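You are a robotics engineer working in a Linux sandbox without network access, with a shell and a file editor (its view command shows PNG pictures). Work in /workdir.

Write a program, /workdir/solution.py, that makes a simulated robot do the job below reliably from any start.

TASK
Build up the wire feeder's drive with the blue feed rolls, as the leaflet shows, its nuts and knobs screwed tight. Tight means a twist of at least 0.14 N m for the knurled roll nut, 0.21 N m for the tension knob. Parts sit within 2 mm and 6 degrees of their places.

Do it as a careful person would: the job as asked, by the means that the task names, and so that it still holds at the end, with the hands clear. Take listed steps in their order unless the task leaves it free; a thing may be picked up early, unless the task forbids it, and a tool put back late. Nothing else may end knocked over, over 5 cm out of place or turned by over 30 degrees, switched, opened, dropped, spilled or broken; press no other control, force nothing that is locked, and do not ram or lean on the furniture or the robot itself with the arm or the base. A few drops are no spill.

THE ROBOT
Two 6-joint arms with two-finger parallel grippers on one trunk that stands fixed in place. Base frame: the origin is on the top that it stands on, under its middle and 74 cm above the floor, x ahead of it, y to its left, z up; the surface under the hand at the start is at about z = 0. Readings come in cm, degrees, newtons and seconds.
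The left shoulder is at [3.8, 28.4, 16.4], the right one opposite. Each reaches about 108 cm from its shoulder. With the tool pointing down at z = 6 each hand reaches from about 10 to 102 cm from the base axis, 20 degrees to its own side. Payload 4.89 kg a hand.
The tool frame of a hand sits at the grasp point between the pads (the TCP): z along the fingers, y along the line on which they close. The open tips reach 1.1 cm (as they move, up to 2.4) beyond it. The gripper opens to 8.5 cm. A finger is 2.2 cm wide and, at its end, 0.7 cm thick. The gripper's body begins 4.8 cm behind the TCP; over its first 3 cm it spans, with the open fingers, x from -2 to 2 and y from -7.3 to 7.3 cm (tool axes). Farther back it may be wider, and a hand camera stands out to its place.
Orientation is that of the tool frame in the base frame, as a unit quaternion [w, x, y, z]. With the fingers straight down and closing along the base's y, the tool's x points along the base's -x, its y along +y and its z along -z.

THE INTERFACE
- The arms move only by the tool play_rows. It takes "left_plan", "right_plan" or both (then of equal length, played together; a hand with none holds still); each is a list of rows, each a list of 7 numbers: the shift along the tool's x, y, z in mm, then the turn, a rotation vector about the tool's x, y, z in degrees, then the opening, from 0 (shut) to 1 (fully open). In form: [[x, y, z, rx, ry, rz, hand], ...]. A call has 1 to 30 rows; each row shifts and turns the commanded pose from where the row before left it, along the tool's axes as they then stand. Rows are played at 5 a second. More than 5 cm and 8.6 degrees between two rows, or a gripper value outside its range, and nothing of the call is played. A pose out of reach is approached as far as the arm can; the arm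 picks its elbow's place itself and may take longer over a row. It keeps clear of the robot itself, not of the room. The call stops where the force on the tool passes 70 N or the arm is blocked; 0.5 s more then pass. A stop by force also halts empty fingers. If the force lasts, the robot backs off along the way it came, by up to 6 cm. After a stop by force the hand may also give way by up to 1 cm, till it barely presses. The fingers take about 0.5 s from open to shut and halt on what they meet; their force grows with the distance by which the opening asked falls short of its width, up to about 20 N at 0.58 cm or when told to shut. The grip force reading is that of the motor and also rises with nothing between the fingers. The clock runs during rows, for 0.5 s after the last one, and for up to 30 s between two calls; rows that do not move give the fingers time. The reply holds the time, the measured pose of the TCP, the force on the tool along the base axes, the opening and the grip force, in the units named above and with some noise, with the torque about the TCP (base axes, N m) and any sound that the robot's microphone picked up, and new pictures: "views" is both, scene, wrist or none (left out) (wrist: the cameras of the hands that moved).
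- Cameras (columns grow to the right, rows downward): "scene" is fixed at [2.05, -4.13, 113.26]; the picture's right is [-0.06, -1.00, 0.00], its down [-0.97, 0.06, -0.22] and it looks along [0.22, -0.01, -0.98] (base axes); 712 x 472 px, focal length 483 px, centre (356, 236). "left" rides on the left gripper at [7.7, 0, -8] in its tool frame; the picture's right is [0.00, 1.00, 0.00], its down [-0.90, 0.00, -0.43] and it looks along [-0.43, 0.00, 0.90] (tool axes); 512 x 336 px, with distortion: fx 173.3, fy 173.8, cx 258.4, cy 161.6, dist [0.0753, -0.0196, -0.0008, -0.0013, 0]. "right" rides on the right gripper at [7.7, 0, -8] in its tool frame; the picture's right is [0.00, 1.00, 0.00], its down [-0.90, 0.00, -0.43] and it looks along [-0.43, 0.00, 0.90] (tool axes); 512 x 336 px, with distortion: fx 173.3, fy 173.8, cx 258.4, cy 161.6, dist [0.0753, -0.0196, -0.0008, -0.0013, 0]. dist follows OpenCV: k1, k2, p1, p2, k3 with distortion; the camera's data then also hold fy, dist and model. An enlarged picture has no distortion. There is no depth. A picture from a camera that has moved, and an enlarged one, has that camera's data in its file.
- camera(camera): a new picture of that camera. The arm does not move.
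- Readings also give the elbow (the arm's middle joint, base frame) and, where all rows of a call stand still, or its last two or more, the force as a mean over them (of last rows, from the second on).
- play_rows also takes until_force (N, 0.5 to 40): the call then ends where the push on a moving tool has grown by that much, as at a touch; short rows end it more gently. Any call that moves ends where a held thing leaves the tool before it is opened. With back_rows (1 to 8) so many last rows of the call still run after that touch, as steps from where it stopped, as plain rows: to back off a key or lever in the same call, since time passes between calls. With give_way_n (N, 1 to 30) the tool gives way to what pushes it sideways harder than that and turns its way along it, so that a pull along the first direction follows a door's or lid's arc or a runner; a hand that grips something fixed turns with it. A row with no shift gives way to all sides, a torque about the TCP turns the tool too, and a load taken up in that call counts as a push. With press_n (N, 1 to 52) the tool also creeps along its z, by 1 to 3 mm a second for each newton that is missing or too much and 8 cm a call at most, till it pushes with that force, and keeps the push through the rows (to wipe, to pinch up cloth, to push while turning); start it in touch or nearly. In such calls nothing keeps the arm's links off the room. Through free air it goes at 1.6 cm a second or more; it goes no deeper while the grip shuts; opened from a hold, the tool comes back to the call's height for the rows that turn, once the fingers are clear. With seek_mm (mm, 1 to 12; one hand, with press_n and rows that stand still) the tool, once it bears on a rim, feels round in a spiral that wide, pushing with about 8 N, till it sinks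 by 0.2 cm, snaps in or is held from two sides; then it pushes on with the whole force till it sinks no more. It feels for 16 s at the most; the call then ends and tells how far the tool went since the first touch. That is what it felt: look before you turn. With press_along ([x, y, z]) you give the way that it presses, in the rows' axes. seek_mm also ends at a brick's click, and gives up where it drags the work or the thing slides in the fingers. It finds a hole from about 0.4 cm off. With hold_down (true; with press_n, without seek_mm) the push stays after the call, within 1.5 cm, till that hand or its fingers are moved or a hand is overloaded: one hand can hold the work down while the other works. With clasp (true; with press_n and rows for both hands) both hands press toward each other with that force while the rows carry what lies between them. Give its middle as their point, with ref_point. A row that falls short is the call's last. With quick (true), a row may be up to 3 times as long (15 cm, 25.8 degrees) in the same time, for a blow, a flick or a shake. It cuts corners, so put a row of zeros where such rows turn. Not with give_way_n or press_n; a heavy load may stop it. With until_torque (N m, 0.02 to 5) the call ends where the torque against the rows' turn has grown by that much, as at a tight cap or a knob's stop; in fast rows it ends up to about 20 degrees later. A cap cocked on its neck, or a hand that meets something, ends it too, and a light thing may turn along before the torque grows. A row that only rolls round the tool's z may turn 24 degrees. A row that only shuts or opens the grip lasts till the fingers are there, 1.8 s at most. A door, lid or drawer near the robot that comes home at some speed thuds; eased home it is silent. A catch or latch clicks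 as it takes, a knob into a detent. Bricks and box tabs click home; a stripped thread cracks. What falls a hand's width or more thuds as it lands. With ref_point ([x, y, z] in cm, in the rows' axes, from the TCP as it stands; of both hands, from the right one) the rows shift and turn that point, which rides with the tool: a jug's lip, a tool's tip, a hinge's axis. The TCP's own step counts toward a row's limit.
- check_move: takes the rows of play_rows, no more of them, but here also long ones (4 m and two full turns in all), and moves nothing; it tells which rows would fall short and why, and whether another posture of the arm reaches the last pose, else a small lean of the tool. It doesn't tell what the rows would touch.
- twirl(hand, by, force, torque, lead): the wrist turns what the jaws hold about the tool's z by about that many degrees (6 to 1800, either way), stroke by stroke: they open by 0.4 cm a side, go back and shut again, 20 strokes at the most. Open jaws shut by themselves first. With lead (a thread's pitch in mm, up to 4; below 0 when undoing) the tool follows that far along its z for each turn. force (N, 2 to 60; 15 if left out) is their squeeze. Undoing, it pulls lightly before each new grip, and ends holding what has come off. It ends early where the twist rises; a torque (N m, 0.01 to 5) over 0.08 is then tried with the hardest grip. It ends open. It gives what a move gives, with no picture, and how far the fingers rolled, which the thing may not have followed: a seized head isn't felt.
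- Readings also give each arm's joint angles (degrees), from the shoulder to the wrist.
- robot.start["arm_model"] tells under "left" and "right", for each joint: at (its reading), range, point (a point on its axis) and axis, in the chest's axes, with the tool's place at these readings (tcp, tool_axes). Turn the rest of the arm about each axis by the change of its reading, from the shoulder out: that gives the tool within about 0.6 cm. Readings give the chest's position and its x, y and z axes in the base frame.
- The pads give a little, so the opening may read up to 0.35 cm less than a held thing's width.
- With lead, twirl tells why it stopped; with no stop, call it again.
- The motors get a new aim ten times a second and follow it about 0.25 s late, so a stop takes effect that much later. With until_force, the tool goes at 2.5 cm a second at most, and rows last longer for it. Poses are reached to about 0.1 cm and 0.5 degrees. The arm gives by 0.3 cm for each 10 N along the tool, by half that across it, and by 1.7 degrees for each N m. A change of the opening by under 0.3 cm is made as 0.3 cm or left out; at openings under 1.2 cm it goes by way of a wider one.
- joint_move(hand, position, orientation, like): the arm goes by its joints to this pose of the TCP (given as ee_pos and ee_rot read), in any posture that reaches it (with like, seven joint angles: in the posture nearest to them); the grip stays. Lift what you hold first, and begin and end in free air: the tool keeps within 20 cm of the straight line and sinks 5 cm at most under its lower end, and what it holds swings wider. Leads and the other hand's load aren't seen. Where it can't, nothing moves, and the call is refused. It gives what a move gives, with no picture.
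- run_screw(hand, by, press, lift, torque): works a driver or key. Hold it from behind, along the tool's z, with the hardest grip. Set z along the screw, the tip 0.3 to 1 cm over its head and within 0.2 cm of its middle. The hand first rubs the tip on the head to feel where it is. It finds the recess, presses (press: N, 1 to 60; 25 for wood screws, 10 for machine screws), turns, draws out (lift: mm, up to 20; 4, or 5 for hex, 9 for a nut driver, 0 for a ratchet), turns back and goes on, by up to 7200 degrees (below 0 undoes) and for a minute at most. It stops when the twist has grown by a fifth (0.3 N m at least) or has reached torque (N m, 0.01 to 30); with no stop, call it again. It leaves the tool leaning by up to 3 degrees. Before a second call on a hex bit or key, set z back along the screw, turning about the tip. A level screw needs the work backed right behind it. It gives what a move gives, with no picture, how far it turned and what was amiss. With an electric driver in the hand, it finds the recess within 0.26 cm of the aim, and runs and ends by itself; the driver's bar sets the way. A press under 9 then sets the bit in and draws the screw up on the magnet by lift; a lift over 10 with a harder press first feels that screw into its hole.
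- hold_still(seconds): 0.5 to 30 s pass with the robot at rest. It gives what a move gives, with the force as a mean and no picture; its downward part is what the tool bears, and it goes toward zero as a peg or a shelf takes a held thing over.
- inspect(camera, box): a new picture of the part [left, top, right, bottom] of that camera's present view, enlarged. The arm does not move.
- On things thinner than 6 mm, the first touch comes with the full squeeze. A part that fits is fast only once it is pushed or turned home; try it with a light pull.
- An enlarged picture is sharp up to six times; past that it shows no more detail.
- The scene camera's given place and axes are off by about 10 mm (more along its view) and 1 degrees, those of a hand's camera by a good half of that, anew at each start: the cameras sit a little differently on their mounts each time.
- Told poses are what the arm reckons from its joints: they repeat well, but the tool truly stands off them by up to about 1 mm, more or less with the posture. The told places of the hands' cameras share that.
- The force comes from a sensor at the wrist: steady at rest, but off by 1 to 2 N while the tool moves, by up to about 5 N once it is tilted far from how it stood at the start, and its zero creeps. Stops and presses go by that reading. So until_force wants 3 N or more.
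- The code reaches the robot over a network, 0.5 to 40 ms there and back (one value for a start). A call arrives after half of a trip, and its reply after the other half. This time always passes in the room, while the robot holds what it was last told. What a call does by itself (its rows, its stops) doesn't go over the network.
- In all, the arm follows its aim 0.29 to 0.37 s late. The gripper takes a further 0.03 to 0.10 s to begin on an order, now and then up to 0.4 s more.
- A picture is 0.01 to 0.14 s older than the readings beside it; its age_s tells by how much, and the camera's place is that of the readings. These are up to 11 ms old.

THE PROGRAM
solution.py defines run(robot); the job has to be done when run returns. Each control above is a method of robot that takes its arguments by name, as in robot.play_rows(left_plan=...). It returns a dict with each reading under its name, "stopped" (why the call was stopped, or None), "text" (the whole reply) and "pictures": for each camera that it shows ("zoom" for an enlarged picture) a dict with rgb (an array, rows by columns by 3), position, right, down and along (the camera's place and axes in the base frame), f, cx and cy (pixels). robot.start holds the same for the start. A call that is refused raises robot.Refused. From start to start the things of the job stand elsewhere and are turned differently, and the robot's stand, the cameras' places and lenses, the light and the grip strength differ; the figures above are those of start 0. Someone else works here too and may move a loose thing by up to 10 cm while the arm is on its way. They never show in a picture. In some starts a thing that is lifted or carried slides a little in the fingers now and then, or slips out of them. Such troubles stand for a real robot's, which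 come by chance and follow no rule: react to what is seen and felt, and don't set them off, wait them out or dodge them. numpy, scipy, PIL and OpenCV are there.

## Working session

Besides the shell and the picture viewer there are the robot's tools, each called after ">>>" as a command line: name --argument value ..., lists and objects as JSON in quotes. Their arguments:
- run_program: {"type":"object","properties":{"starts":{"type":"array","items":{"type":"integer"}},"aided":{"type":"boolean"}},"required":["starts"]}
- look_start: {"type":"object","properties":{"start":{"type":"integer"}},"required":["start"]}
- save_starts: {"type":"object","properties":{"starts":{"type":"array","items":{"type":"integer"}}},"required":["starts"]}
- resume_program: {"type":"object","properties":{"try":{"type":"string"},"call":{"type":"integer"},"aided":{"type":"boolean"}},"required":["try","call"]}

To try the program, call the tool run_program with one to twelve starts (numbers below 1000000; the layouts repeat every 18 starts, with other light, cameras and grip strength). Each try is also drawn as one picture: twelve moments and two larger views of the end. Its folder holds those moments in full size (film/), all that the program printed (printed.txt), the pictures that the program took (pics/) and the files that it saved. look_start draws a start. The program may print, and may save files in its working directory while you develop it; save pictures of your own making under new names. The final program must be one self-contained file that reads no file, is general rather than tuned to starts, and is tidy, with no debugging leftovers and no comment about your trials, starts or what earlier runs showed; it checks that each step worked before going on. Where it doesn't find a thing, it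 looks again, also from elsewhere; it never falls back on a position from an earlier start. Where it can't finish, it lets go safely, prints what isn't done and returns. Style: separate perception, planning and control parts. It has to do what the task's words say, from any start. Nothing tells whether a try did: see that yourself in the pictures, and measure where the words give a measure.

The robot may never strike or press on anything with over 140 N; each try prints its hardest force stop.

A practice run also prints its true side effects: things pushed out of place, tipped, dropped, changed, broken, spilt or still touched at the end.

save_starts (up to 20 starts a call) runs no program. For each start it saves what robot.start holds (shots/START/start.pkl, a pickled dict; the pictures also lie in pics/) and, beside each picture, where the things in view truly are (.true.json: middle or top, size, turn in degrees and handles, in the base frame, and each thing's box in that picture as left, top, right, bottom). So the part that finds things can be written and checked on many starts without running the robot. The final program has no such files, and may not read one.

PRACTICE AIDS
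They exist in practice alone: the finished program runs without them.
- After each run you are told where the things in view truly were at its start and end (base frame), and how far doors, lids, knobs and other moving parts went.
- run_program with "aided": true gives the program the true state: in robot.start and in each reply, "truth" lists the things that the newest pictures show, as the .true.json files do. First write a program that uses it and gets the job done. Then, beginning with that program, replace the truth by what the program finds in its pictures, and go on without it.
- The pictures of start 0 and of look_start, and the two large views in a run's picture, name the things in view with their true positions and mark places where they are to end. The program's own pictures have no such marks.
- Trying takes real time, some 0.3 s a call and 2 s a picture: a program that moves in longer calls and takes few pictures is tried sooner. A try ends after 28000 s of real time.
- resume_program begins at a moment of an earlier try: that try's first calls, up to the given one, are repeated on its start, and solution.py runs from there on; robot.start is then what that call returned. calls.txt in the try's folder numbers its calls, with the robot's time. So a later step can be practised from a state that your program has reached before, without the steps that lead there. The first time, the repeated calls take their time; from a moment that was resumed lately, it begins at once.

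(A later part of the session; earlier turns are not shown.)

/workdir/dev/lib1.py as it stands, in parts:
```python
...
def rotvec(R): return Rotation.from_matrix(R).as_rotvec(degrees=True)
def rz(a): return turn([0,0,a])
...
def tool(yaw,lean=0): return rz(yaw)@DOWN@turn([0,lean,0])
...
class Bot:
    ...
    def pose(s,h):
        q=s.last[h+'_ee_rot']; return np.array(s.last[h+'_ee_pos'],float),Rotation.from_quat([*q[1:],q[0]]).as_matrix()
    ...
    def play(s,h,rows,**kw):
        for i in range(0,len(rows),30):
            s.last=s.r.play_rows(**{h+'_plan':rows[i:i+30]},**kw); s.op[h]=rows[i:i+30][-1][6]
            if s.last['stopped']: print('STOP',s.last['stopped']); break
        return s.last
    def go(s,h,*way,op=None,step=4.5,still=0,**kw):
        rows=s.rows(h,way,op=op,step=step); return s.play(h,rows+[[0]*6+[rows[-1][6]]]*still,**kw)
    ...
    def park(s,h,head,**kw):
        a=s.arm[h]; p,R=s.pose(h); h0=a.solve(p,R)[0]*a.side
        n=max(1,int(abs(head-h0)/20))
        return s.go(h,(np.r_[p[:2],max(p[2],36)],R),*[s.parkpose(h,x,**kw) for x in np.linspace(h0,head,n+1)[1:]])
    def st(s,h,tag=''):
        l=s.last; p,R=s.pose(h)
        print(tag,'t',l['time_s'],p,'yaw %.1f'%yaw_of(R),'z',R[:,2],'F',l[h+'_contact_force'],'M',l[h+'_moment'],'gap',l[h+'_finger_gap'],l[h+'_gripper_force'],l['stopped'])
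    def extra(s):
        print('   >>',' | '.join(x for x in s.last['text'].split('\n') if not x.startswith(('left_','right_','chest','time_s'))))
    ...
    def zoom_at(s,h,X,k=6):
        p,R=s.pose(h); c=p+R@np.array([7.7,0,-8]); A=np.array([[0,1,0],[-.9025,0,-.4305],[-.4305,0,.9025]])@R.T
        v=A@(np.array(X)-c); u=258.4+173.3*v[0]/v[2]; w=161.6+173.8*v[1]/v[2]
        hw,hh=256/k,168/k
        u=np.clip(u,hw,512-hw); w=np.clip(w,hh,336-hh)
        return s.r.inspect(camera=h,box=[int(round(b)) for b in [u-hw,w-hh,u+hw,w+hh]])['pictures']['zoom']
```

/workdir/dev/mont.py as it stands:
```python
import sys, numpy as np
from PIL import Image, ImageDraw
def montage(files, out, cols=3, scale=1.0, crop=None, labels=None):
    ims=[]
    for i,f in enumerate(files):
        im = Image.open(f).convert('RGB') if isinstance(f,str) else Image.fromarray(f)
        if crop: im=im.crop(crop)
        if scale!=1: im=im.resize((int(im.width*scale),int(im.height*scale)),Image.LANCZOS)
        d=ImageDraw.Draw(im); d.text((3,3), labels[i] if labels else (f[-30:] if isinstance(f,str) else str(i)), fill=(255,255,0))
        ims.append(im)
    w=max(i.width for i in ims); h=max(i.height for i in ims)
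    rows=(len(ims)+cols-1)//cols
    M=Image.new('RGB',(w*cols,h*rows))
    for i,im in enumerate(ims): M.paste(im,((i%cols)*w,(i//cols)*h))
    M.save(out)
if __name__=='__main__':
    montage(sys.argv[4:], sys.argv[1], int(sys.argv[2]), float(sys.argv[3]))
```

View /workdir/out/b.png

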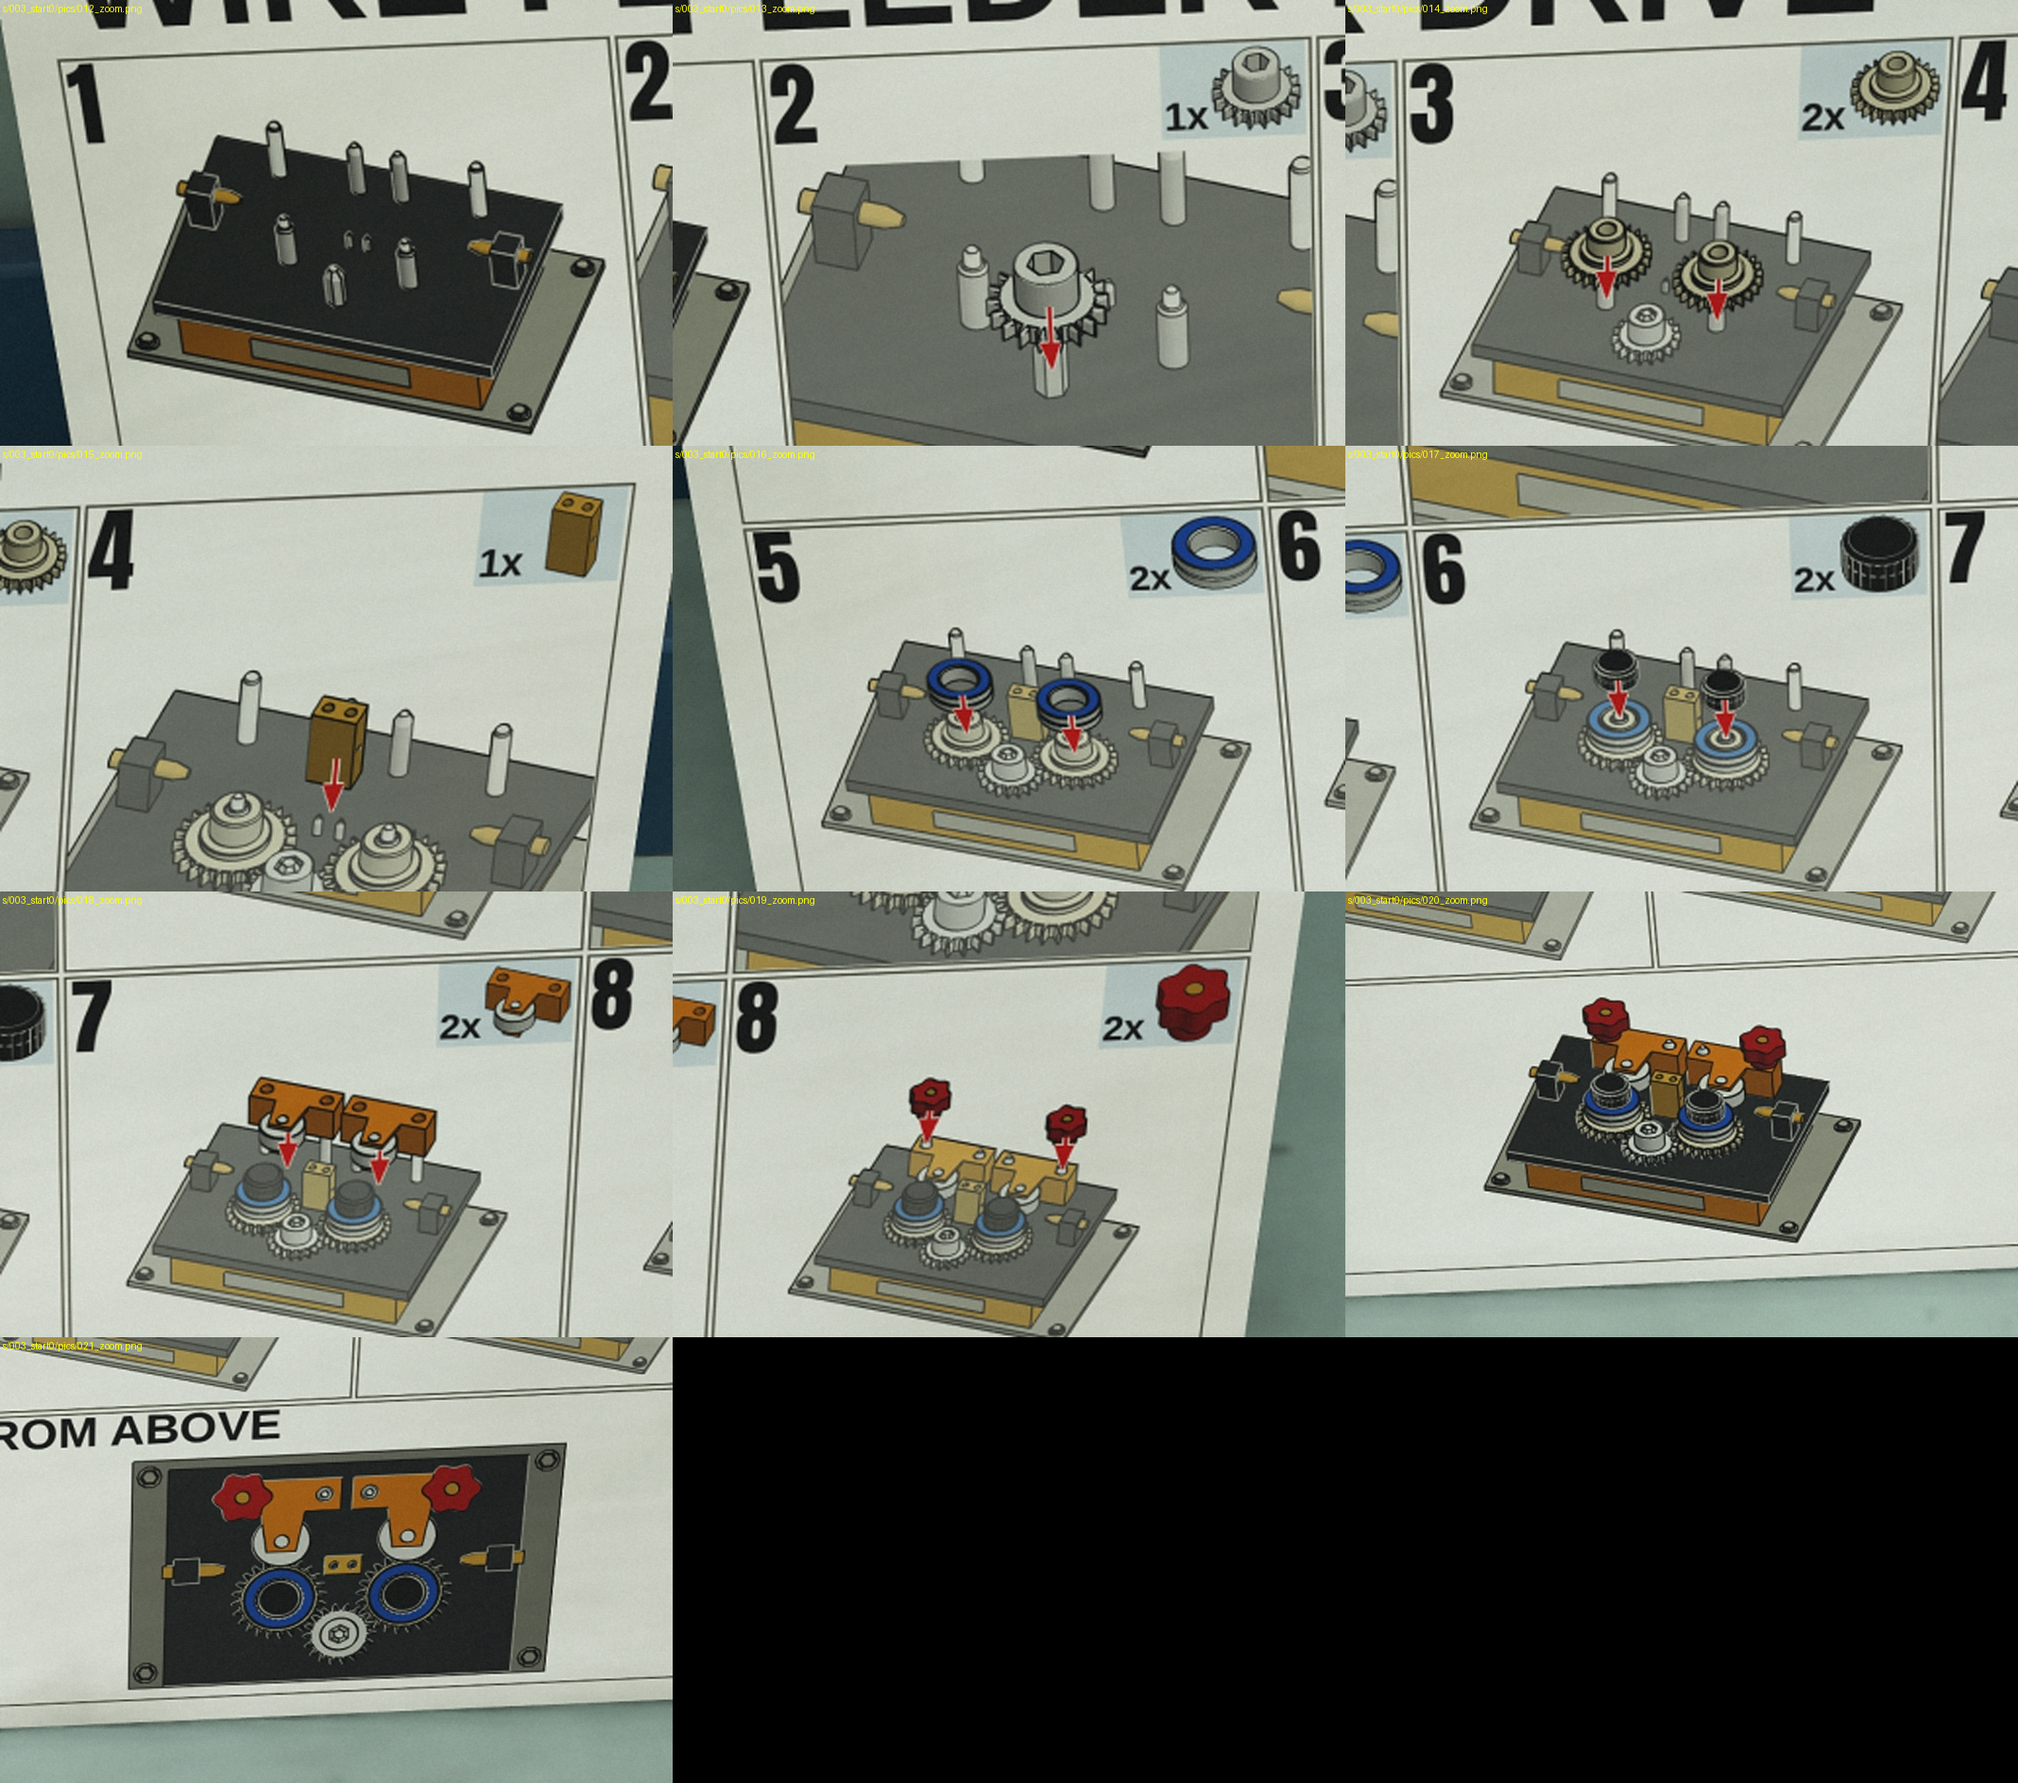

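```bash
cd /workdir; python3 dev/ba2.py | tail -12; cat > dev/e7.py <<'EOF'
PL=np.array([28.96,-10.03,0]); PY=-0.1
def W(x,y,z): return PL+rz(PY)@np.array([x,y,z])
def settle(b,h,p,R,n=3):
    for i in range(n):
        q,S=b.pose(h); e=np.array(p)-q
        print('   err',e*10,rotvec(R@S.T))
        if np.linalg.norm(e[:2])<.035: break
        b.go(h,(p,R))
def pick(b,h,xy,z,yaw,w):
    R=tool(yaw); p,_=b.pose(h)
    b.go(h,([*p[:2],18],b.pose(h)[1]),([*xy,18],R),([*xy,z+3],R),op=(w+1.6)/8.52)
    b.go(h,([*xy,z],R)); settle(b,h,[*xy,z],R); b.st(h,'at part')
    b.play(h,[[0]*6+[0]]); b.st(h,'gripped'); b.extra()
    b.go(h,([*xy,18],R)); b.st(h,'lifted')
def run(robot):
    b=Bot(robot); h='left'
    b.park('right',100)
    pick(b,h,(44.5,15.1),3.4,-15,2.0)
    b.zoom_at(h,b.pose(h)[0]+[0,0,-2],4)
    R=tool(0+PY); t=W(-2.466,0,7.6+3.4+.5)
    b.go(h,(t+[0,0,6],R),(t,R)); settle(b,h,t,R); b.st(h,'hover')
    b.zoom_at(h,b.pose(h)[0]+[0,0,-2],4)
    for i in range(8):
        b.play(h,[[0,0,2.5,0,0,0,0]]*2,until_force=6); b.st(h,'down'); 
        if b.last['stopped']: break
    b.extra()
    b.play(h,[[0]*7]*3,press_n=12); b.st(h,'press'); b.extra()
    b.zoom_at(h,b.pose(h)[0]+[0,0,-2],4)
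    b.play(h,[[0]*6+[.4]]); b.st(h,'open'); b.extra()
    p,R=b.pose(h); b.go(h,(p+[0,0,6],R)); b.zoom_at(h,W(-2.466,0,6),4)
EOF
cat dev/lib1.py dev/e7.py > solution.py
```

```text
7 [-0.305 -0.012] 0.8794574622539244
8 [0.209 0.009] 1.3707422915542224
[ 28.997 -10.066   8.331] [-0.003  1.     0.   ]
hex -2.487 -0.015 7.465
postR -0.002 -3.395 8.335
postL 0.002 3.395 8.326
dowR 1.982 -0.503 5.988
dowL 1.983 0.493 5.984
studR 6.462 -5.593 8.681
pivR 6.452 -1.184 8.398
pivL 6.447 1.172 8.400
studL 6.462 5.566 8.702
```

>>> run_program --starts '[0]' --aided true

```text
start 0: the program ran to its end; ended at 27 s after 23 calls; force stops 0; side effects: none; picture: runs/009_start0/film.png
truly, at the start (base frame, cm): drive pinion middle [44.5, 15.1, 1.2], turned 15.0 degrees; brass wire guide middle [30.9, -32.5, 2.0], turned -113.0 degrees; carrier gear middle [20.3, 5.6, 1.3], turned 46.0 degrees; blue feed roll middle [52.0, 28.6, 0.7], turned 106.0 degrees; pressure arm middle [34.1, 29.8, 1.5], turned 11.0 degrees; carrier gear middle [43.7, -28.6, 1.3], turned 80.0 degrees; blue feed roll middle [29.6, -49.6, 0.7], turned -42.0 degrees; pressure arm middle [45.6, -12.0, 1.5], turned -73.0 degrees; knurled roll nut middle [25.3, 19.9, 0.9], turned -39.0 degrees; tension knob middle [16.1, 23.3, 1.3], turned 2.0 degrees; knurled roll nut middle [18.8, -4.6, 0.9], turned -111.0 degrees; tension knob middle [15.1, -18.9, 1.3], turned -85.0 degrees; feeder leaflet middle [62.2, -9.2, 13.3], turned -91.0 degrees; red feed roll middle [33.5, 17.5, 0.7], turned -90.0 degrees
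truly, at the end (base frame, cm): drive pinion middle [44.4, 16.5, 1.2], turned 11.0 degrees; brass wire guide middle [30.9, -32.5, 2.0], turned -113.0 degrees; carrier gear middle [20.3, 5.6, 1.3], turned 46.0 degrees; blue feed roll middle [52.0, 28.6, 0.7], turned 106.0 degrees; pressure arm middle [34.1, 29.8, 1.5], turned 11.0 degrees; carrier gear middle [43.7, -28.6, 1.3], turned 80.0 degrees; pressure arm middle [45.6, -12.0, 1.5], turned -73.0 degrees; knurled roll nut middle [25.3, 19.9, 0.9], turned -39.0 degrees; tension knob middle [16.1, 23.3, 1.3], turned 2.0 degrees; knurled roll nut middle [18.8, -4.6, 0.9], turned -111.0 degrees; tension knob middle [15.1, -18.9, 1.3], turned -85.0 degrees; red feed roll middle [33.5, 17.5, 0.7], turned -90.0 degrees; red feed roll middle [33.5, -37.5, 0.7], turned -90.0 degrees; feeder leaflet middle [62.2, -9.2, 13.3], turned -91.0 degrees
   err [-0.3 -0.3 -0.4] [ 0.    0.   -0.07]
   err [-0.4 -0.3 -0.1] [ 0.    0.   -0.07]
   err [0.6 1.2 0. ] [ 0.    0.   -0.07]
at part t 11.8 [44.53 15.12  3.41] yaw -14.9 z [ 0.  0. -1.] F [-1.2, -0.5, 0.3] M [0.07, -0.19, 0.0] gap 3.6 0.0 None
gripped t 12.8 [44.53 15.12  3.42] yaw -14.9 z [-0.  0. -1.] F [-1.6, -0.6, 0.2] M [0.09, -0.2, -0.01] gap 1.89 19.9 None
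   >> left joints allow a turn about the tool's z of: [170.0, -170.0]
STOP stopped in row 4 (left hand): the held thing left the tool; the commanded pose is now the measured one
lifted t 14.1 [44.42 15.13 16.78] yaw -14.9 z [ 0. -0. -1.] F [-1.2, 0.0, -0.2] M [0.01, -0.17, -0.03] gap 0.0 15.9 stopped in row 4 (left hand): the held thing left the tool; the commanded pose is now the measured one
   err [ 0.54 -0.26 -0.2 ] [ 0.11 -0.23  0.24]
   err [-0.56 -0.06 -0.3 ] [-0.34  0.34 -0.33]
   err [-0.36  0.94 -0.1 ] [ 0.23 -0.23  0.24]
hover t 18.9 [26.45 -9.98 11.52] yaw 0.2 z [-0. -0. -1.] F [-0.3, -1.0, 0.0] M [0.14, -0.05, -0.01] gap 0.0 15.8 None
down t 20.0 [26.41 -9.99 10.99] yaw 0.2 z [-0. -0. -1.] F [-1.2, -0.7, 0.4] M [0.1, -0.17, 0.01] gap 0.0 16.0 None
down t 21.0 [26.43 -9.98 10.49] yaw 0.2 z [-0. -0. -1.] F [-1.1, -0.9, 0.5] M [0.12, -0.16, -0.01] gap 0.0 15.3 None
down t 22.0 [26.42 -9.98 10.02] yaw 0.2 z [-0. -0. -1.] F [-1.8, -0.5, 1.4] M [0.11, -0.23, 0.02] gap 0.0 15.7 None
STOP stopped in row 2 (left hand): the force on the tool changed by as much as was asked; the commanded pose now lies on the row's line, as far along as the tool got
down t 23.1 [26.42 -9.98 10.02] yaw 0.2 z [-0. -0. -1.] F [-1.6, -1.1, 0.8] M [0.13, -0.25, 0.01] gap 0.0 15.5 stopped in row 2 (left hand): the force on the tool changed by as much as was asked; the commanded pose now lies on the row's line, as far along as the tool got
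   >> left joints allow a turn about the tool's z of: [230.0, -120.0] | stopped in row 2 (left hand): the force on the tool changed by as much as was asked; the commanded pose now lies on the row's line, as far along as the tool got
press t 24.3 [26.42 -9.98 10.02] yaw 0.2 z [-0. -0. -1.] F [-3.6, 2.2, 12.6] M [0.18, -0.23, 0.01] gap 0.0 14.9 None
   >> left joints allow a turn about the tool's z of: [230.0, -120.0]
open t 25.8 [26.42 -9.98 10.02] yaw 0.2 z [-0. -0. -1.] F [-1.3, -1.1, 0.1] M [0.15, -0.19, 0.0] gap 3.4 0.1 None
   >> left joints allow a turn about the tool's z of: [230.0, -120.0]
```

View /workdir/runs/009_start0/film.png

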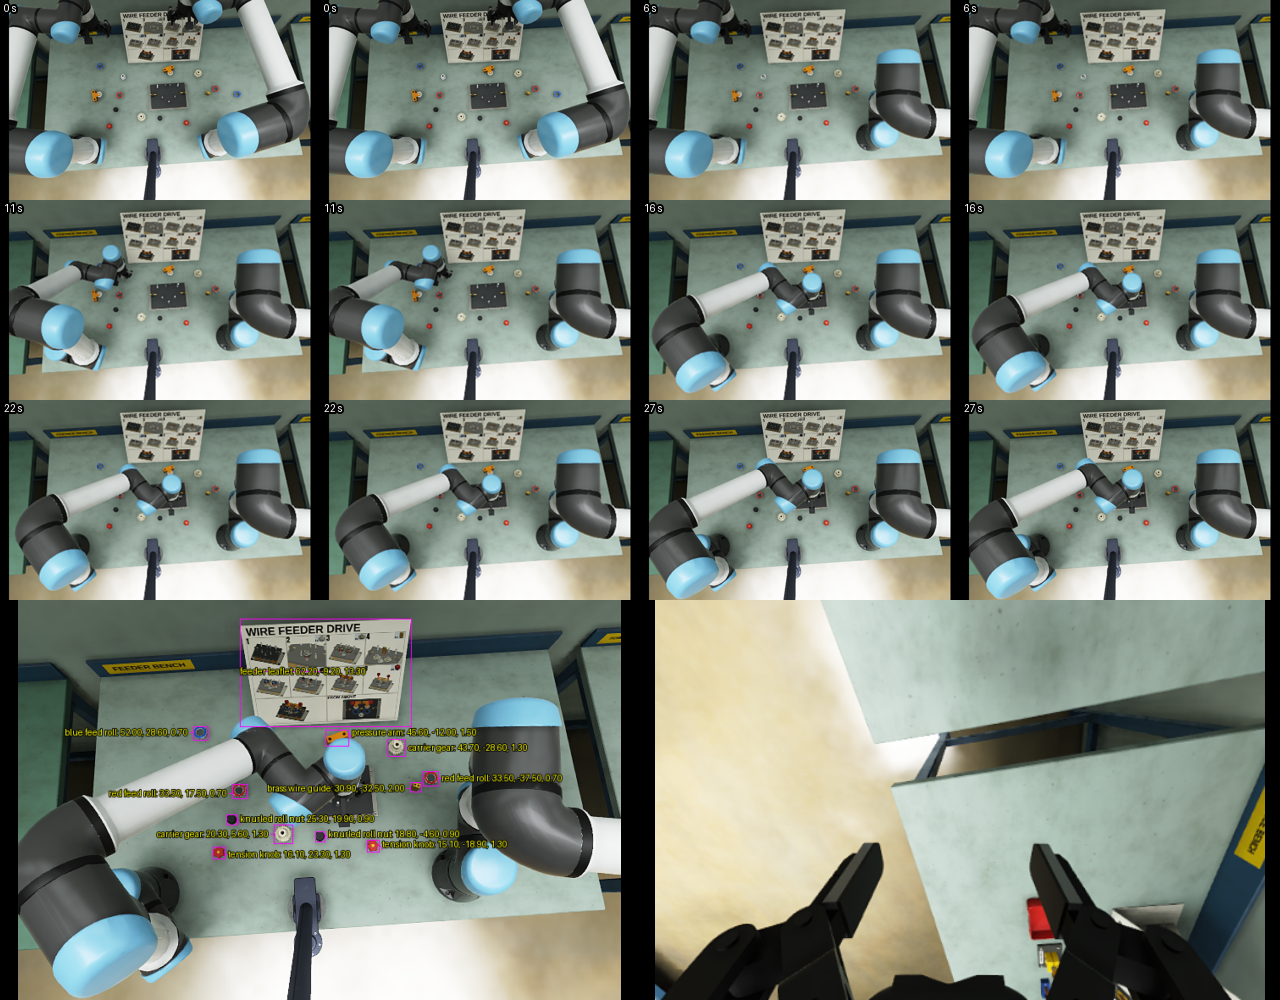

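```bash
cd /workdir; cat runs/009_start0/calls.txt | cut -c1-260; ls runs/009_start0/pics runs/009_start0/film
```

```text
1 5.9 s play_rows
2 8.5 s play_rows
3 9.3 s play_rows
4 10.1 s play_rows
5 10.9 s play_rows
6 11.8 s play_rows
7 12.8 s play_rows
8 14.1 s play_rows
9 14.1 s inspect
10 16.5 s play_rows
11 17.3 s play_rows
12 18.1 s play_rows
13 18.9 s play_rows
14 18.9 s inspect
15 20.0 s play_rows
16 21.0 s play_rows
17 22.0 s play_rows
18 23.1 s play_rows
19 24.3 s play_rows
20 24.3 s inspect
21 25.8 s play_rows
22 26.8 s play_rows
23 26.8 s inspect
runs/009_start0/film:
00_0s.png
01_0s.png
02_6s.png
03_6s.png
04_11s.png
05_11s.png
06_16s.png
07_16s.png
08_22s.png
09_22s.png
10_27s.png
11_27s.png

runs/009_start0/pics:
000_left.json
000_left.png
000_right.json
000_right.png
000_scene.json
000_scene.png
011_zoom.json
011_zoom.png
017_zoom.json
017_zoom.png
024_zoom.json
024_zoom.png
027_zoom.json
027_zoom.png
```

```bash
cd /workdir; cat > dev/e7.py <<'EOF'
def find(b,name,near):
    c=[t for t in b.last['truth'] if t['name']==name] if 'truth' in b.last else []
    return min(c,key=lambda t:np.linalg.norm(np.array(t['centre'][:2])-near))
def pick(b,h,xy,z,yaw,w):
    R=tool(yaw); p,_=b.pose(h)
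    b.go(h,([*p[:2],18],b.pose(h)[1]),([*xy,18],R),([*xy,z+3],R),op=(w+1.6)/8.52)
    b.go(h,([*xy,z],R)); 
    b.play(h,[[0]*6+[0]]); b.st(h,'gripped')
    b.zoom_at(h,b.pose(h)[0]+[0,0,-2],4)
    for i in range(8):
        b.play(h,[[0,0,-5,0,0,0,0]]*3); l=b.last; print('  ',l['time_s'],b.pose(h)[0],l[h+'_finger_gap'],l[h+'_gripper_force'],l[h+'_contact_force'])
        if i in(0,3): b.zoom_at(h,b.pose(h)[0]+[0,0,-2],4)
        if l['stopped']: break
    b.zoom_at(h,b.pose(h)[0]+[0,0,-2],4)
def run(robot):
    b=Bot(robot); h='left'
    b.park('right',100)
    t=find(b,'drive pinion',[44,15]); print(t['centre'],t['yaw'])
    pick(b,h,t['centre'][:2],3.4,-15,2.0)
    for i in range(3):
        p,R=b.pose(h); b.go(h,(p+[0,0,12],R),(p,R)); b.st(h)
EOF
cat dev/lib1.py dev/e7.py > solution.py
```

```text
(no output)
```

>>> run_program --starts '[0,18,36]' --aided true

```text
start 0: the program ran to its end; ended at 25 s after 19 calls; force stops 0; side effects: wf pinion is still touched; picture: runs/010_start0/film.png
truly, at the start (base frame, cm): drive pinion middle [44.5, 15.1, 1.2], turned 15.0 degrees; brass wire guide middle [30.9, -32.5, 2.0], turned -113.0 degrees; carrier gear middle [20.3, 5.6, 1.3], turned 46.0 degrees; blue feed roll middle [52.0, 28.6, 0.7], turned 106.0 degrees; pressure arm middle [34.1, 29.8, 1.5], turned 11.0 degrees; carrier gear middle [43.7, -28.6, 1.3], turned 80.0 degrees; blue feed roll middle [29.6, -49.6, 0.7], turned -42.0 degrees; pressure arm middle [45.6, -12.0, 1.5], turned -73.0 degrees; knurled roll nut middle [25.3, 19.9, 0.9], turned -39.0 degrees; tension knob middle [16.1, 23.3, 1.3], turned 2.0 degrees; knurled roll nut middle [18.8, -4.6, 0.9], turned -111.0 degrees; tension knob middle [15.1, -18.9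, 1.3], turned -85.0 degrees; feeder leaflet middle [62.2, -9.2, 13.3], turned -91.0 degrees; red feed roll middle [33.5, 17.5, 0.7], turned -90.0 degrees
truly, at the end (base frame, cm): drive pinion middle [44.5, 15.2, 13.2], turned 15.0 degrees; brass wire guide middle [30.9, -32.5, 2.0], turned -113.0 degrees; carrier gear middle [20.3, 5.6, 1.3], turned 46.0 degrees; blue feed roll middle [52.0, 28.6, 0.7], turned 106.0 degrees; pressure arm middle [34.1, 29.8, 1.5], turned 11.0 degrees; carrier gear middle [43.7, -28.6, 1.3], turned 80.0 degrees; pressure arm middle [45.6, -12.0, 1.5], turned -73.0 degrees; knurled roll nut middle [25.3, 19.9, 0.9], turned -39.0 degrees; tension knob middle [16.1, 23.3, 1.3], turned 2.0 degrees; knurled roll nut middle [18.8, -4.6, 0.9], turned -111.0 degrees; tension knob middle [15.1, -18.9, 1.3], turned -85.0 degrees; red feed roll middle [33.5, 17.5, 0.7], turned -90.0 degrees; feeder leaflet middle [62.2, -9.2, 13.3], turned -91.0 degrees
[44.5, 15.1, 1.2] 15.0
gripped t 9.5 [44.57 15.17  3.36] yaw -14.9 z [ 0. -0. -1.] F [-1.5, -0.7, 0.4] M [0.11, -0.23, 0.01] gap 1.89 20.2 None
   10.7 [44.55 15.14  4.85] 1.89 19.7 [-0.7, -0.6, -1.2]
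   11.9 [44.54 15.17  6.35] 1.89 19.3 [-0.3, -0.4, -1.9]
   13.2 [44.51 15.14  7.85] 1.89 20.0 [-0.9, -0.3, -0.9]
   14.4 [44.51 15.15  9.36] 1.89 20.1 [-0.5, -0.7, -1.4]
   15.6 [44.57 15.15 10.86] 1.89 20.0 [-0.7, -0.5, -0.6]
   16.8 [44.54 15.15 12.36] 1.89 19.4 [-1.2, -0.9, -1.1]
   18.1 [44.54 15.16 13.81] 1.89 19.8 [-0.6, -1.1, -0.3]
   19.3 [44.54 15.14 15.33] 1.89 20.1 [-0.9, -1.1, -1.3]
 t 21.1 [44.54 15.12 15.32] yaw -14.9 z [ 0. -0. -1.] F [-1.1, -0.3, -0.3] M [0.03, -0.17, 0.01] gap 1.89 19.7 None
 t 22.9 [44.57 15.1  15.34] yaw -14.9 z [ 0. -0. -1.] F [-1.4, -0.3, -0.4] M [0.04, -0.2, 0.0] gap 1.89 19.5 None
 t 24.7 [44.59 15.17 15.37] yaw -14.9 z [ 0. -0. -1.] F [-1.6, -0.5, -0.1] M [0.08, -0.24, 0.0] gap 1.89 20.1 None

start 18: the program ran to its end; ended at 25 s after 19 calls; force stops 0; side effects: wf pinion is still touched; picture: runs/010_start18/film.png
truly, at the start (base frame, cm): drive pinion middle [44.5, 15.1, 1.2], turned 15.0 degrees; brass wire guide middle [30.9, -32.5, 2.0], turned -113.0 degrees; carrier gear middle [20.3, 5.6, 1.3], turned 46.0 degrees; blue feed roll middle [52.0, 28.6, 0.7], turned 106.0 degrees; pressure arm middle [34.1, 29.8, 1.5], turned 11.0 degrees; carrier gear middle [43.7, -28.6, 1.3], turned 80.0 degrees; blue feed roll middle [29.6, -49.6, 0.7], turned -42.0 degrees; pressure arm middle [45.6, -12.0, 1.5], turned -73.0 degrees; knurled roll nut middle [25.3, 19.9, 0.9], turned -39.0 degrees; tension knob middle [16.1, 23.3, 1.3], turned 2.0 degrees; knurled roll nut middle [18.8, -4.6, 0.9], turned -111.0 degrees; tension knob middle [15.1, -18.9, 1.3], turned -85.0 degrees; feeder leaflet middle [62.2, -9.2, 13.3], turned -91.0 degrees; red feed roll middle [33.5, 17.5, 0.7], turned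 -90.0 degrees; red feed roll middle [33.5, -37.5, 0.7], turned -90.0 degrees
truly, at the end (base frame, cm): drive pinion middle [44.4, 15.0, 13.2], turned 15.0 degrees; brass wire guide middle [30.9, -32.5, 2.0], turned -113.0 degrees; carrier gear middle [20.3, 5.6, 1.3], turned 46.0 degrees; blue feed roll middle [52.0, 28.6, 0.7], turned 106.0 degrees; pressure arm middle [34.1, 29.8, 1.5], turned 11.0 degrees; carrier gear middle [43.7, -28.6, 1.3], turned 80.0 degrees; pressure arm middle [45.6, -12.0, 1.5], turned -73.0 degrees; knurled roll nut middle [25.3, 19.9, 0.9], turned -39.0 degrees; tension knob middle [16.1, 23.3, 1.3], turned 2.0 degrees; knurled roll nut middle [18.8, -4.6, 0.9], turned -111.0 degrees; tension knob middle [15.1, -18.9, 1.3], turned -85.0 degrees; red feed roll middle [33.5, 17.5, 0.7], turned -90.0 degrees; feeder leaflet middle [62.2, -9.2, 13.3], turned -91.0 degrees
[44.5, 15.1, 1.2] 15.0
gripped t 9.7 [44.53 15.09  3.43] yaw -14.9 z [ 0.    0.01 -1.  ] F [-0.1, -0.1, 0.5] M [-0.03, 0.01, -0.01] gap 1.88 36.1 None
   10.9 [44.5  15.12  4.9 ] 1.88 36.5 [-0.8, -0.8, -1.6]
   12.2 [44.54 15.06  6.38] 1.88 36.6 [0.4, 0.0, -1.3]
   13.3 [44.48 15.1   7.88] 1.88 37.0 [0.2, -0.2, -1.6]
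   14.5 [44.49 15.11  9.38] 1.88 37.0 [0.2, -0.6, -1.7]
   15.7 [44.45 15.11 10.93] 1.88 37.1 [0.1, -0.1, -1.0]
   16.9 [44.51 15.1  12.38] 1.88 36.7 [-0.1, -0.1, -1.2]
   18.1 [44.51 15.09 13.9 ] 1.88 36.8 [-0.4, 0.0, -0.7]
   19.3 [44.46 15.11 15.41] 1.88 37.2 [-0.1, -0.1, -1.1]
 t 21.1 [44.44 15.1  15.37] yaw -14.9 z [ 0.    0.01 -1.  ] F [-0.2, 0.0, -1.6] M [0.01, -0.03, 0.0] gap 1.88 36.8 None
 t 22.9 [44.51 15.07 15.41] yaw -14.9 z [-0.    0.01 -1.  ] F [-0.9, -0.2, -0.7] M [0.03, -0.14, 0.01] gap 1.88 36.9 None
 t 24.7 [44.46 15.08 15.4 ] yaw -14.9 z [ 0.    0.01 -1.  ] F [0.1, -0.2, -0.7] M [0.03, 0.01, 0.0] gap 1.88 36.9 None

start 36: the program ran to its end; ended at 27 s after 19 calls; force stops 0; side effects: wf pinion is still touched; picture: runs/010_start36/film.png
truly, at the start (base frame, cm): drive pinion middle [44.5, 15.1, 1.2], turned 15.0 degrees; brass wire guide middle [30.9, -32.5, 2.0], turned -113.0 degrees; carrier gear middle [20.3, 5.6, 1.3], turned 46.0 degrees; blue feed roll middle [52.0, 28.6, 0.7], turned 106.0 degrees; pressure arm middle [34.1, 29.8, 1.5], turned 11.0 degrees; carrier gear middle [43.7, -28.6, 1.3], turned 80.0 degrees; blue feed roll middle [29.6, -49.6, 0.7], turned -42.0 degrees; pressure arm middle [45.6, -12.0, 1.5], turned -73.0 degrees; knurled roll nut middle [25.3, 19.9, 0.9], turned -39.0 degrees; tension knob middle [16.1, 23.3, 1.3], turned 2.0 degrees; knurled roll nut middle [18.8, -4.6, 0.9], turned -111.0 degrees; tension knob middle [15.1, -18.9, 1.3], turned -85.0 degrees; feeder leaflet middle [62.2, -9.2, 13.3], turned -91.0 degrees; red feed roll middle [33.5, 17.5, 0.7], turned -90.0 degrees; red feed roll middle [33.5, -37.5, 0.7], turned -90.0 degrees
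truly, at the end (base frame, cm): drive pinion middle [44.5, 15.1, 13.2], turned 15.0 degrees; brass wire guide middle [30.9, -32.5, 2.0], turned -113.0 degrees; carrier gear middle [20.3, 5.6, 1.3], turned 46.0 degrees; blue feed roll middle [52.0, 28.6, 0.7], turned 106.0 degrees; pressure arm middle [34.1, 29.8, 1.5], turned 11.0 degrees; carrier gear middle [43.7, -28.6, 1.3], turned 80.0 degrees; pressure arm middle [45.6, -12.0, 1.5], turned -73.0 degrees; knurled roll nut middle [25.3, 19.9, 0.9], turned -39.0 degrees; tension knob middle [16.1, 23.3, 1.3], turned 2.0 degrees; knurled roll nut middle [18.8, -4.6, 0.9], turned -111.0 degrees; tension knob middle [15.1, -18.9, 1.3], turned -85.0 degrees; red feed roll middle [33.5, 17.5, 0.7], turned -90.0 degrees; feeder leaflet middle [62.2, -9.2, 13.3], turned -91.0 degrees
[44.5, 15.1, 1.2] 15.0
gripped t 10.8 [44.45 15.11  3.45] yaw -14.6 z [ 0. -0. -1.] F [-0.2, -0.4, 0.4] M [0.09, 0.03, 0.02] gap 1.91 32.8 None
   12.1 [44.51 15.13  4.93] 1.91 32.9 [0.1, 0.1, -1.3]
   13.4 [44.48 15.11  6.39] 1.91 32.8 [0.1, -0.2, -1.0]
   14.7 [44.48 15.1   7.89] 1.91 32.9 [0.0, -0.1, -1.3]
   16.0 [44.46 15.12  9.44] 1.91 32.7 [0.0, 0.3, -1.3]
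   17.3 [44.49 15.12 10.87] 1.91 33.3 [0.1, 0.1, -1.3]
   18.6 [44.47 15.1  12.36] 1.91 32.4 [-0.1, -0.1, -1.4]
   19.9 [44.45 15.12 13.87] 1.88 32.8 [-0.2, -0.5, -1.2]
   21.2 [44.44 15.08 15.37] 1.88 32.9 [-0.1, -0.3, -0.8]
 t 23.1 [44.43 15.06 15.41] yaw -14.7 z [ 0. -0. -1.] F [-0.2, 0.2, -0.6] M [-0.02, -0.01, 0.0] gap 1.88 32.8 None
 t 25.0 [44.43 15.05 15.38] yaw -14.6 z [ 0. -0. -1.] F [-0.2, 0.3, -0.9] M [-0.05, -0.03, 0.01] gap 1.88 33.1 None
 t 26.9 [44.45 15.11 15.42] yaw -14.6 z [ 0. -0. -1.] F [-0.2, -0.2, -1.2] M [0.03, -0.02, 0.0] gap 1.88 32.7 None
```

```bash
cd /workdir; python3 dev/mont.py out/a.png 4 0.9 runs/010_start0/pics/*zoom.png runs/010_start18/pics/*zoom.png runs/009_start0/pics/*zoom.png
cat > dev/e7.py <<'EOF'
def run(robot):
    b=Bot(robot); h='left'
    b.park('right',100)
    xy=(44.5,15.1); z=3.4; R=tool(-15); p,_=b.pose(h)
    b.go(h,([*p[:2],18],b.pose(h)[1]),([*xy,18],R),([*xy,z+3],R),op=3.6/8.52)
    out=[]
    for i in range(8):
        b.go(h,([*xy,z],R)); 
        b.play(h,[[0]*6+[0]]); g0=b.last[h+'_finger_gap']
        b.go(h,([*xy,18],R)); out.append((g0,b.last[h+'_finger_gap'],b.last[h+'_gripper_force']))
        if b.last['stopped']: b.st(h); break
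        b.go(h,([*xy,z+.1],R)); b.play(h,[[0]*6+[3.6/8.52]])
    print(out)
EOF
cat dev/lib1.py dev/e7.py > solution.py
```

```text
(no output)
```

>>> run_program --starts '[0,54,72]' --aided true

```text
start 0: the program ran to its end; ended at 53 s after 42 calls; force stops 0; side effects: none; picture: runs/011_start0/film.png
truly, at the start (base frame, cm): drive pinion middle [44.5, 15.1, 1.2], turned 15.0 degrees; brass wire guide middle [30.9, -32.5, 2.0], turned -113.0 degrees; carrier gear middle [20.3, 5.6, 1.3], turned 46.0 degrees; blue feed roll middle [52.0, 28.6, 0.7], turned 106.0 degrees; pressure arm middle [34.1, 29.8, 1.5], turned 11.0 degrees; carrier gear middle [43.7, -28.6, 1.3], turned 80.0 degrees; blue feed roll middle [29.6, -49.6, 0.7], turned -42.0 degrees; pressure arm middle [45.6, -12.0, 1.5], turned -73.0 degrees; knurled roll nut middle [25.3, 19.9, 0.9], turned -39.0 degrees; tension knob middle [16.1, 23.3, 1.3], turned 2.0 degrees; knurled roll nut middle [18.8, -4.6, 0.9], turned -111.0 degrees; tension knob middle [15.1, -18.9, 1.3], turned -85.0 degrees; feeder leaflet middle [62.2, -9.2, 13.3], turned -91.0 degrees; red feed roll middle [33.5, 17.5, 0.7], turned -90.0 degrees
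truly, at the end (base frame, cm): drive pinion middle [44.3, 15.2, 1.2], turned 15.0 degrees; brass wire guide middle [30.9, -32.5, 2.0], turned -113.0 degrees; carrier gear middle [20.3, 5.6, 1.3], turned 46.0 degrees; blue feed roll middle [52.0, 28.6, 0.7], turned 106.0 degrees; pressure arm middle [34.1, 29.8, 1.5], turned 11.0 degrees; carrier gear middle [43.7, -28.6, 1.3], turned 80.0 degrees; pressure arm middle [45.6, -12.0, 1.5], turned -73.0 degrees; knurled roll nut middle [25.3, 19.9, 0.9], turned -39.0 degrees; tension knob middle [16.1, 23.3, 1.3], turned 2.0 degrees; knurled roll nut middle [18.8, -4.6, 0.9], turned -111.0 degrees; tension knob middle [15.1, -18.9, 1.3], turned -85.0 degrees; red feed roll middle [33.5, 17.5, 0.7], turned -90.0 degrees; feeder leaflet middle [62.2, -9.2, 13.3], turned -91.0 degrees
[(1.89, 1.89, 20.2), (1.92, 1.89, 19.9), (1.89, 1.89, 19.4), (1.92, 1.89, 19.2), (1.92, 1.92, 20.1), (1.89, 1.89, 19.3), (1.89, 1.89, 19.8), (1.89, 1.89, 19.7)]

start 54: the program ran to its end; ended at 54 s after 42 calls; force stops 0; side effects: none; picture: runs/011_start54/film.png
truly, at the start (base frame, cm): drive pinion middle [44.5, 15.1, 1.2], turned 15.0 degrees; brass wire guide middle [30.9, -32.5, 2.0], turned -113.0 degrees; carrier gear middle [20.3, 5.6, 1.3], turned 46.0 degrees; blue feed roll middle [52.0, 28.6, 0.7], turned 106.0 degrees; pressure arm middle [34.1, 29.8, 1.5], turned 11.0 degrees; carrier gear middle [43.7, -28.6, 1.3], turned 80.0 degrees; blue feed roll middle [29.6, -49.6, 0.7], turned -42.0 degrees; pressure arm middle [45.6, -12.0, 1.5], turned -73.0 degrees; knurled roll nut middle [25.3, 19.9, 0.9], turned -39.0 degrees; tension knob middle [16.1, 23.3, 1.3], turned 2.0 degrees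; knurled roll nut middle [18.8, -4.6, 0.9], turned -111.0 degrees; tension knob middle [15.1, -18.9, 1.3], turned -85.0 degrees; feeder leaflet middle [62.2, -9.2, 13.3], turned -91.0 degrees; red feed roll middle [33.5, 17.5, 0.7], turned -90.0 degrees; red feed roll middle [33.5, -37.5, 0.7], turned -90.0 degrees
truly, at the end (base frame, cm): drive pinion middle [44.9, 15.0, 1.2], turned 15.0 degrees; brass wire guide middle [30.9, -32.5, 2.0], turned -113.0 degrees; carrier gear middle [20.3, 5.6, 1.3], turned 46.0 degrees; blue feed roll middle [52.0, 28.6, 0.7], turned 106.0 degrees; pressure arm middle [34.1, 29.8, 1.5], turned 11.0 degrees; carrier gear middle [43.7, -28.6, 1.3], turned 80.0 degrees; pressure arm middle [45.6, -12.0, 1.5], turned -73.0 degrees; knurled roll nut middle [25.3, 19.9, 0.9], turned -39.0 degrees; tension knob middle [16.1, 23.3, 1.3], turned 2.0 degrees; knurled roll nut middle [18.8, -4.6, 0.9], turned -111.0 degrees; tension knob middle [15.1, -18.9, 1.3], turned -85.0 degrees; red feed roll middle [33.5, 17.5, 0.7], turned -90.0 degrees; feeder leaflet middle [62.2, -9.2, 13.3], turned -91.0 degrees
[(1.88, 1.88, 28.1), (1.88, 1.88, 27.7), (1.88, 1.88, 27.9), (1.92, 1.92, 27.9), (1.88, 1.88, 28.0), (1.88, 1.88, 27.6), (1.88, 1.88, 28.1), (1.88, 1.88, 27.7)]

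start 72: the program ran to its end; ended at 56 s after 42 calls; force stops 0; side effects: none; picture: runs/011_start72/film.png
truly, at the start (base frame, cm): drive pinion middle [44.5, 15.1, 1.2], turned 15.0 degrees; brass wire guide middle [30.9, -32.5, 2.0], turned -113.0 degrees; carrier gear middle [20.3, 5.6, 1.3], turned 46.0 degrees; blue feed roll middle [52.0, 28.6, 0.7], turned 106.0 degrees; pressure arm middle [34.1, 29.8, 1.5], turned 11.0 degrees; carrier gear middle [43.7, -28.6, 1.3], turned 80.0 degrees; blue feed roll middle [29.6, -49.6, 0.7], turned -42.0 degrees; pressure arm middle [45.6, -12.0, 1.5], turned -73.0 degrees; knurled roll nut middle [25.3, 19.9, 0.9], turned -39.0 degrees; tension knob middle [16.1, 23.3, 1.3], turned 2.0 degrees; knurled roll nut middle [18.8, -4.6, 0.9], turned -111.0 degrees; tension knob middle [15.1, -18.9, 1.3], turned -85.0 degrees; feeder leaflet middle [62.2, -9.2, 13.3], turned -91.0 degrees; red feed roll middle [33.5, 17.5, 0.7], turned -90.0 degrees
truly, at the end (base frame, cm): drive pinion middle [44.4, 15.0, 1.2], turned 15.0 degrees; brass wire guide middle [30.9, -32.5, 2.0], turned -113.0 degrees; carrier gear middle [20.3, 5.6, 1.3], turned 46.0 degrees; blue feed roll middle [52.0, 28.6, 0.7], turned 106.0 degrees; pressure arm middle [34.1, 29.8, 1.5], turned 11.0 degrees; carrier gear middle [43.7, -28.6, 1.3], turned 80.0 degrees; pressure arm middle [45.6, -12.0, 1.5], turned -73.0 degrees; knurled roll nut middle [25.3, 19.9, 0.9], turned -39.0 degrees; tension knob middle [16.1, 23.3, 1.3], turned 2.0 degrees; knurled roll nut middle [18.8, -4.6, 0.9], turned -111.0 degrees; tension knob middle [15.1, -18.9, 1.3], turned -85.0 degrees; red feed roll middle [33.5, 17.5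, 0.7], turned -90.0 degrees; feeder leaflet middle [62.2, -9.2, 13.3], turned -91.0 degrees
[(1.87, 1.87, 29.9), (1.87, 1.87, 30.2), (1.87, 1.87, 29.7), (1.87, 1.87, 29.8), (1.87, 1.87, 29.8), (1.87, 1.87, 29.8), (1.87, 1.87, 30.1), (1.91, 1.91, 29.8)]
```

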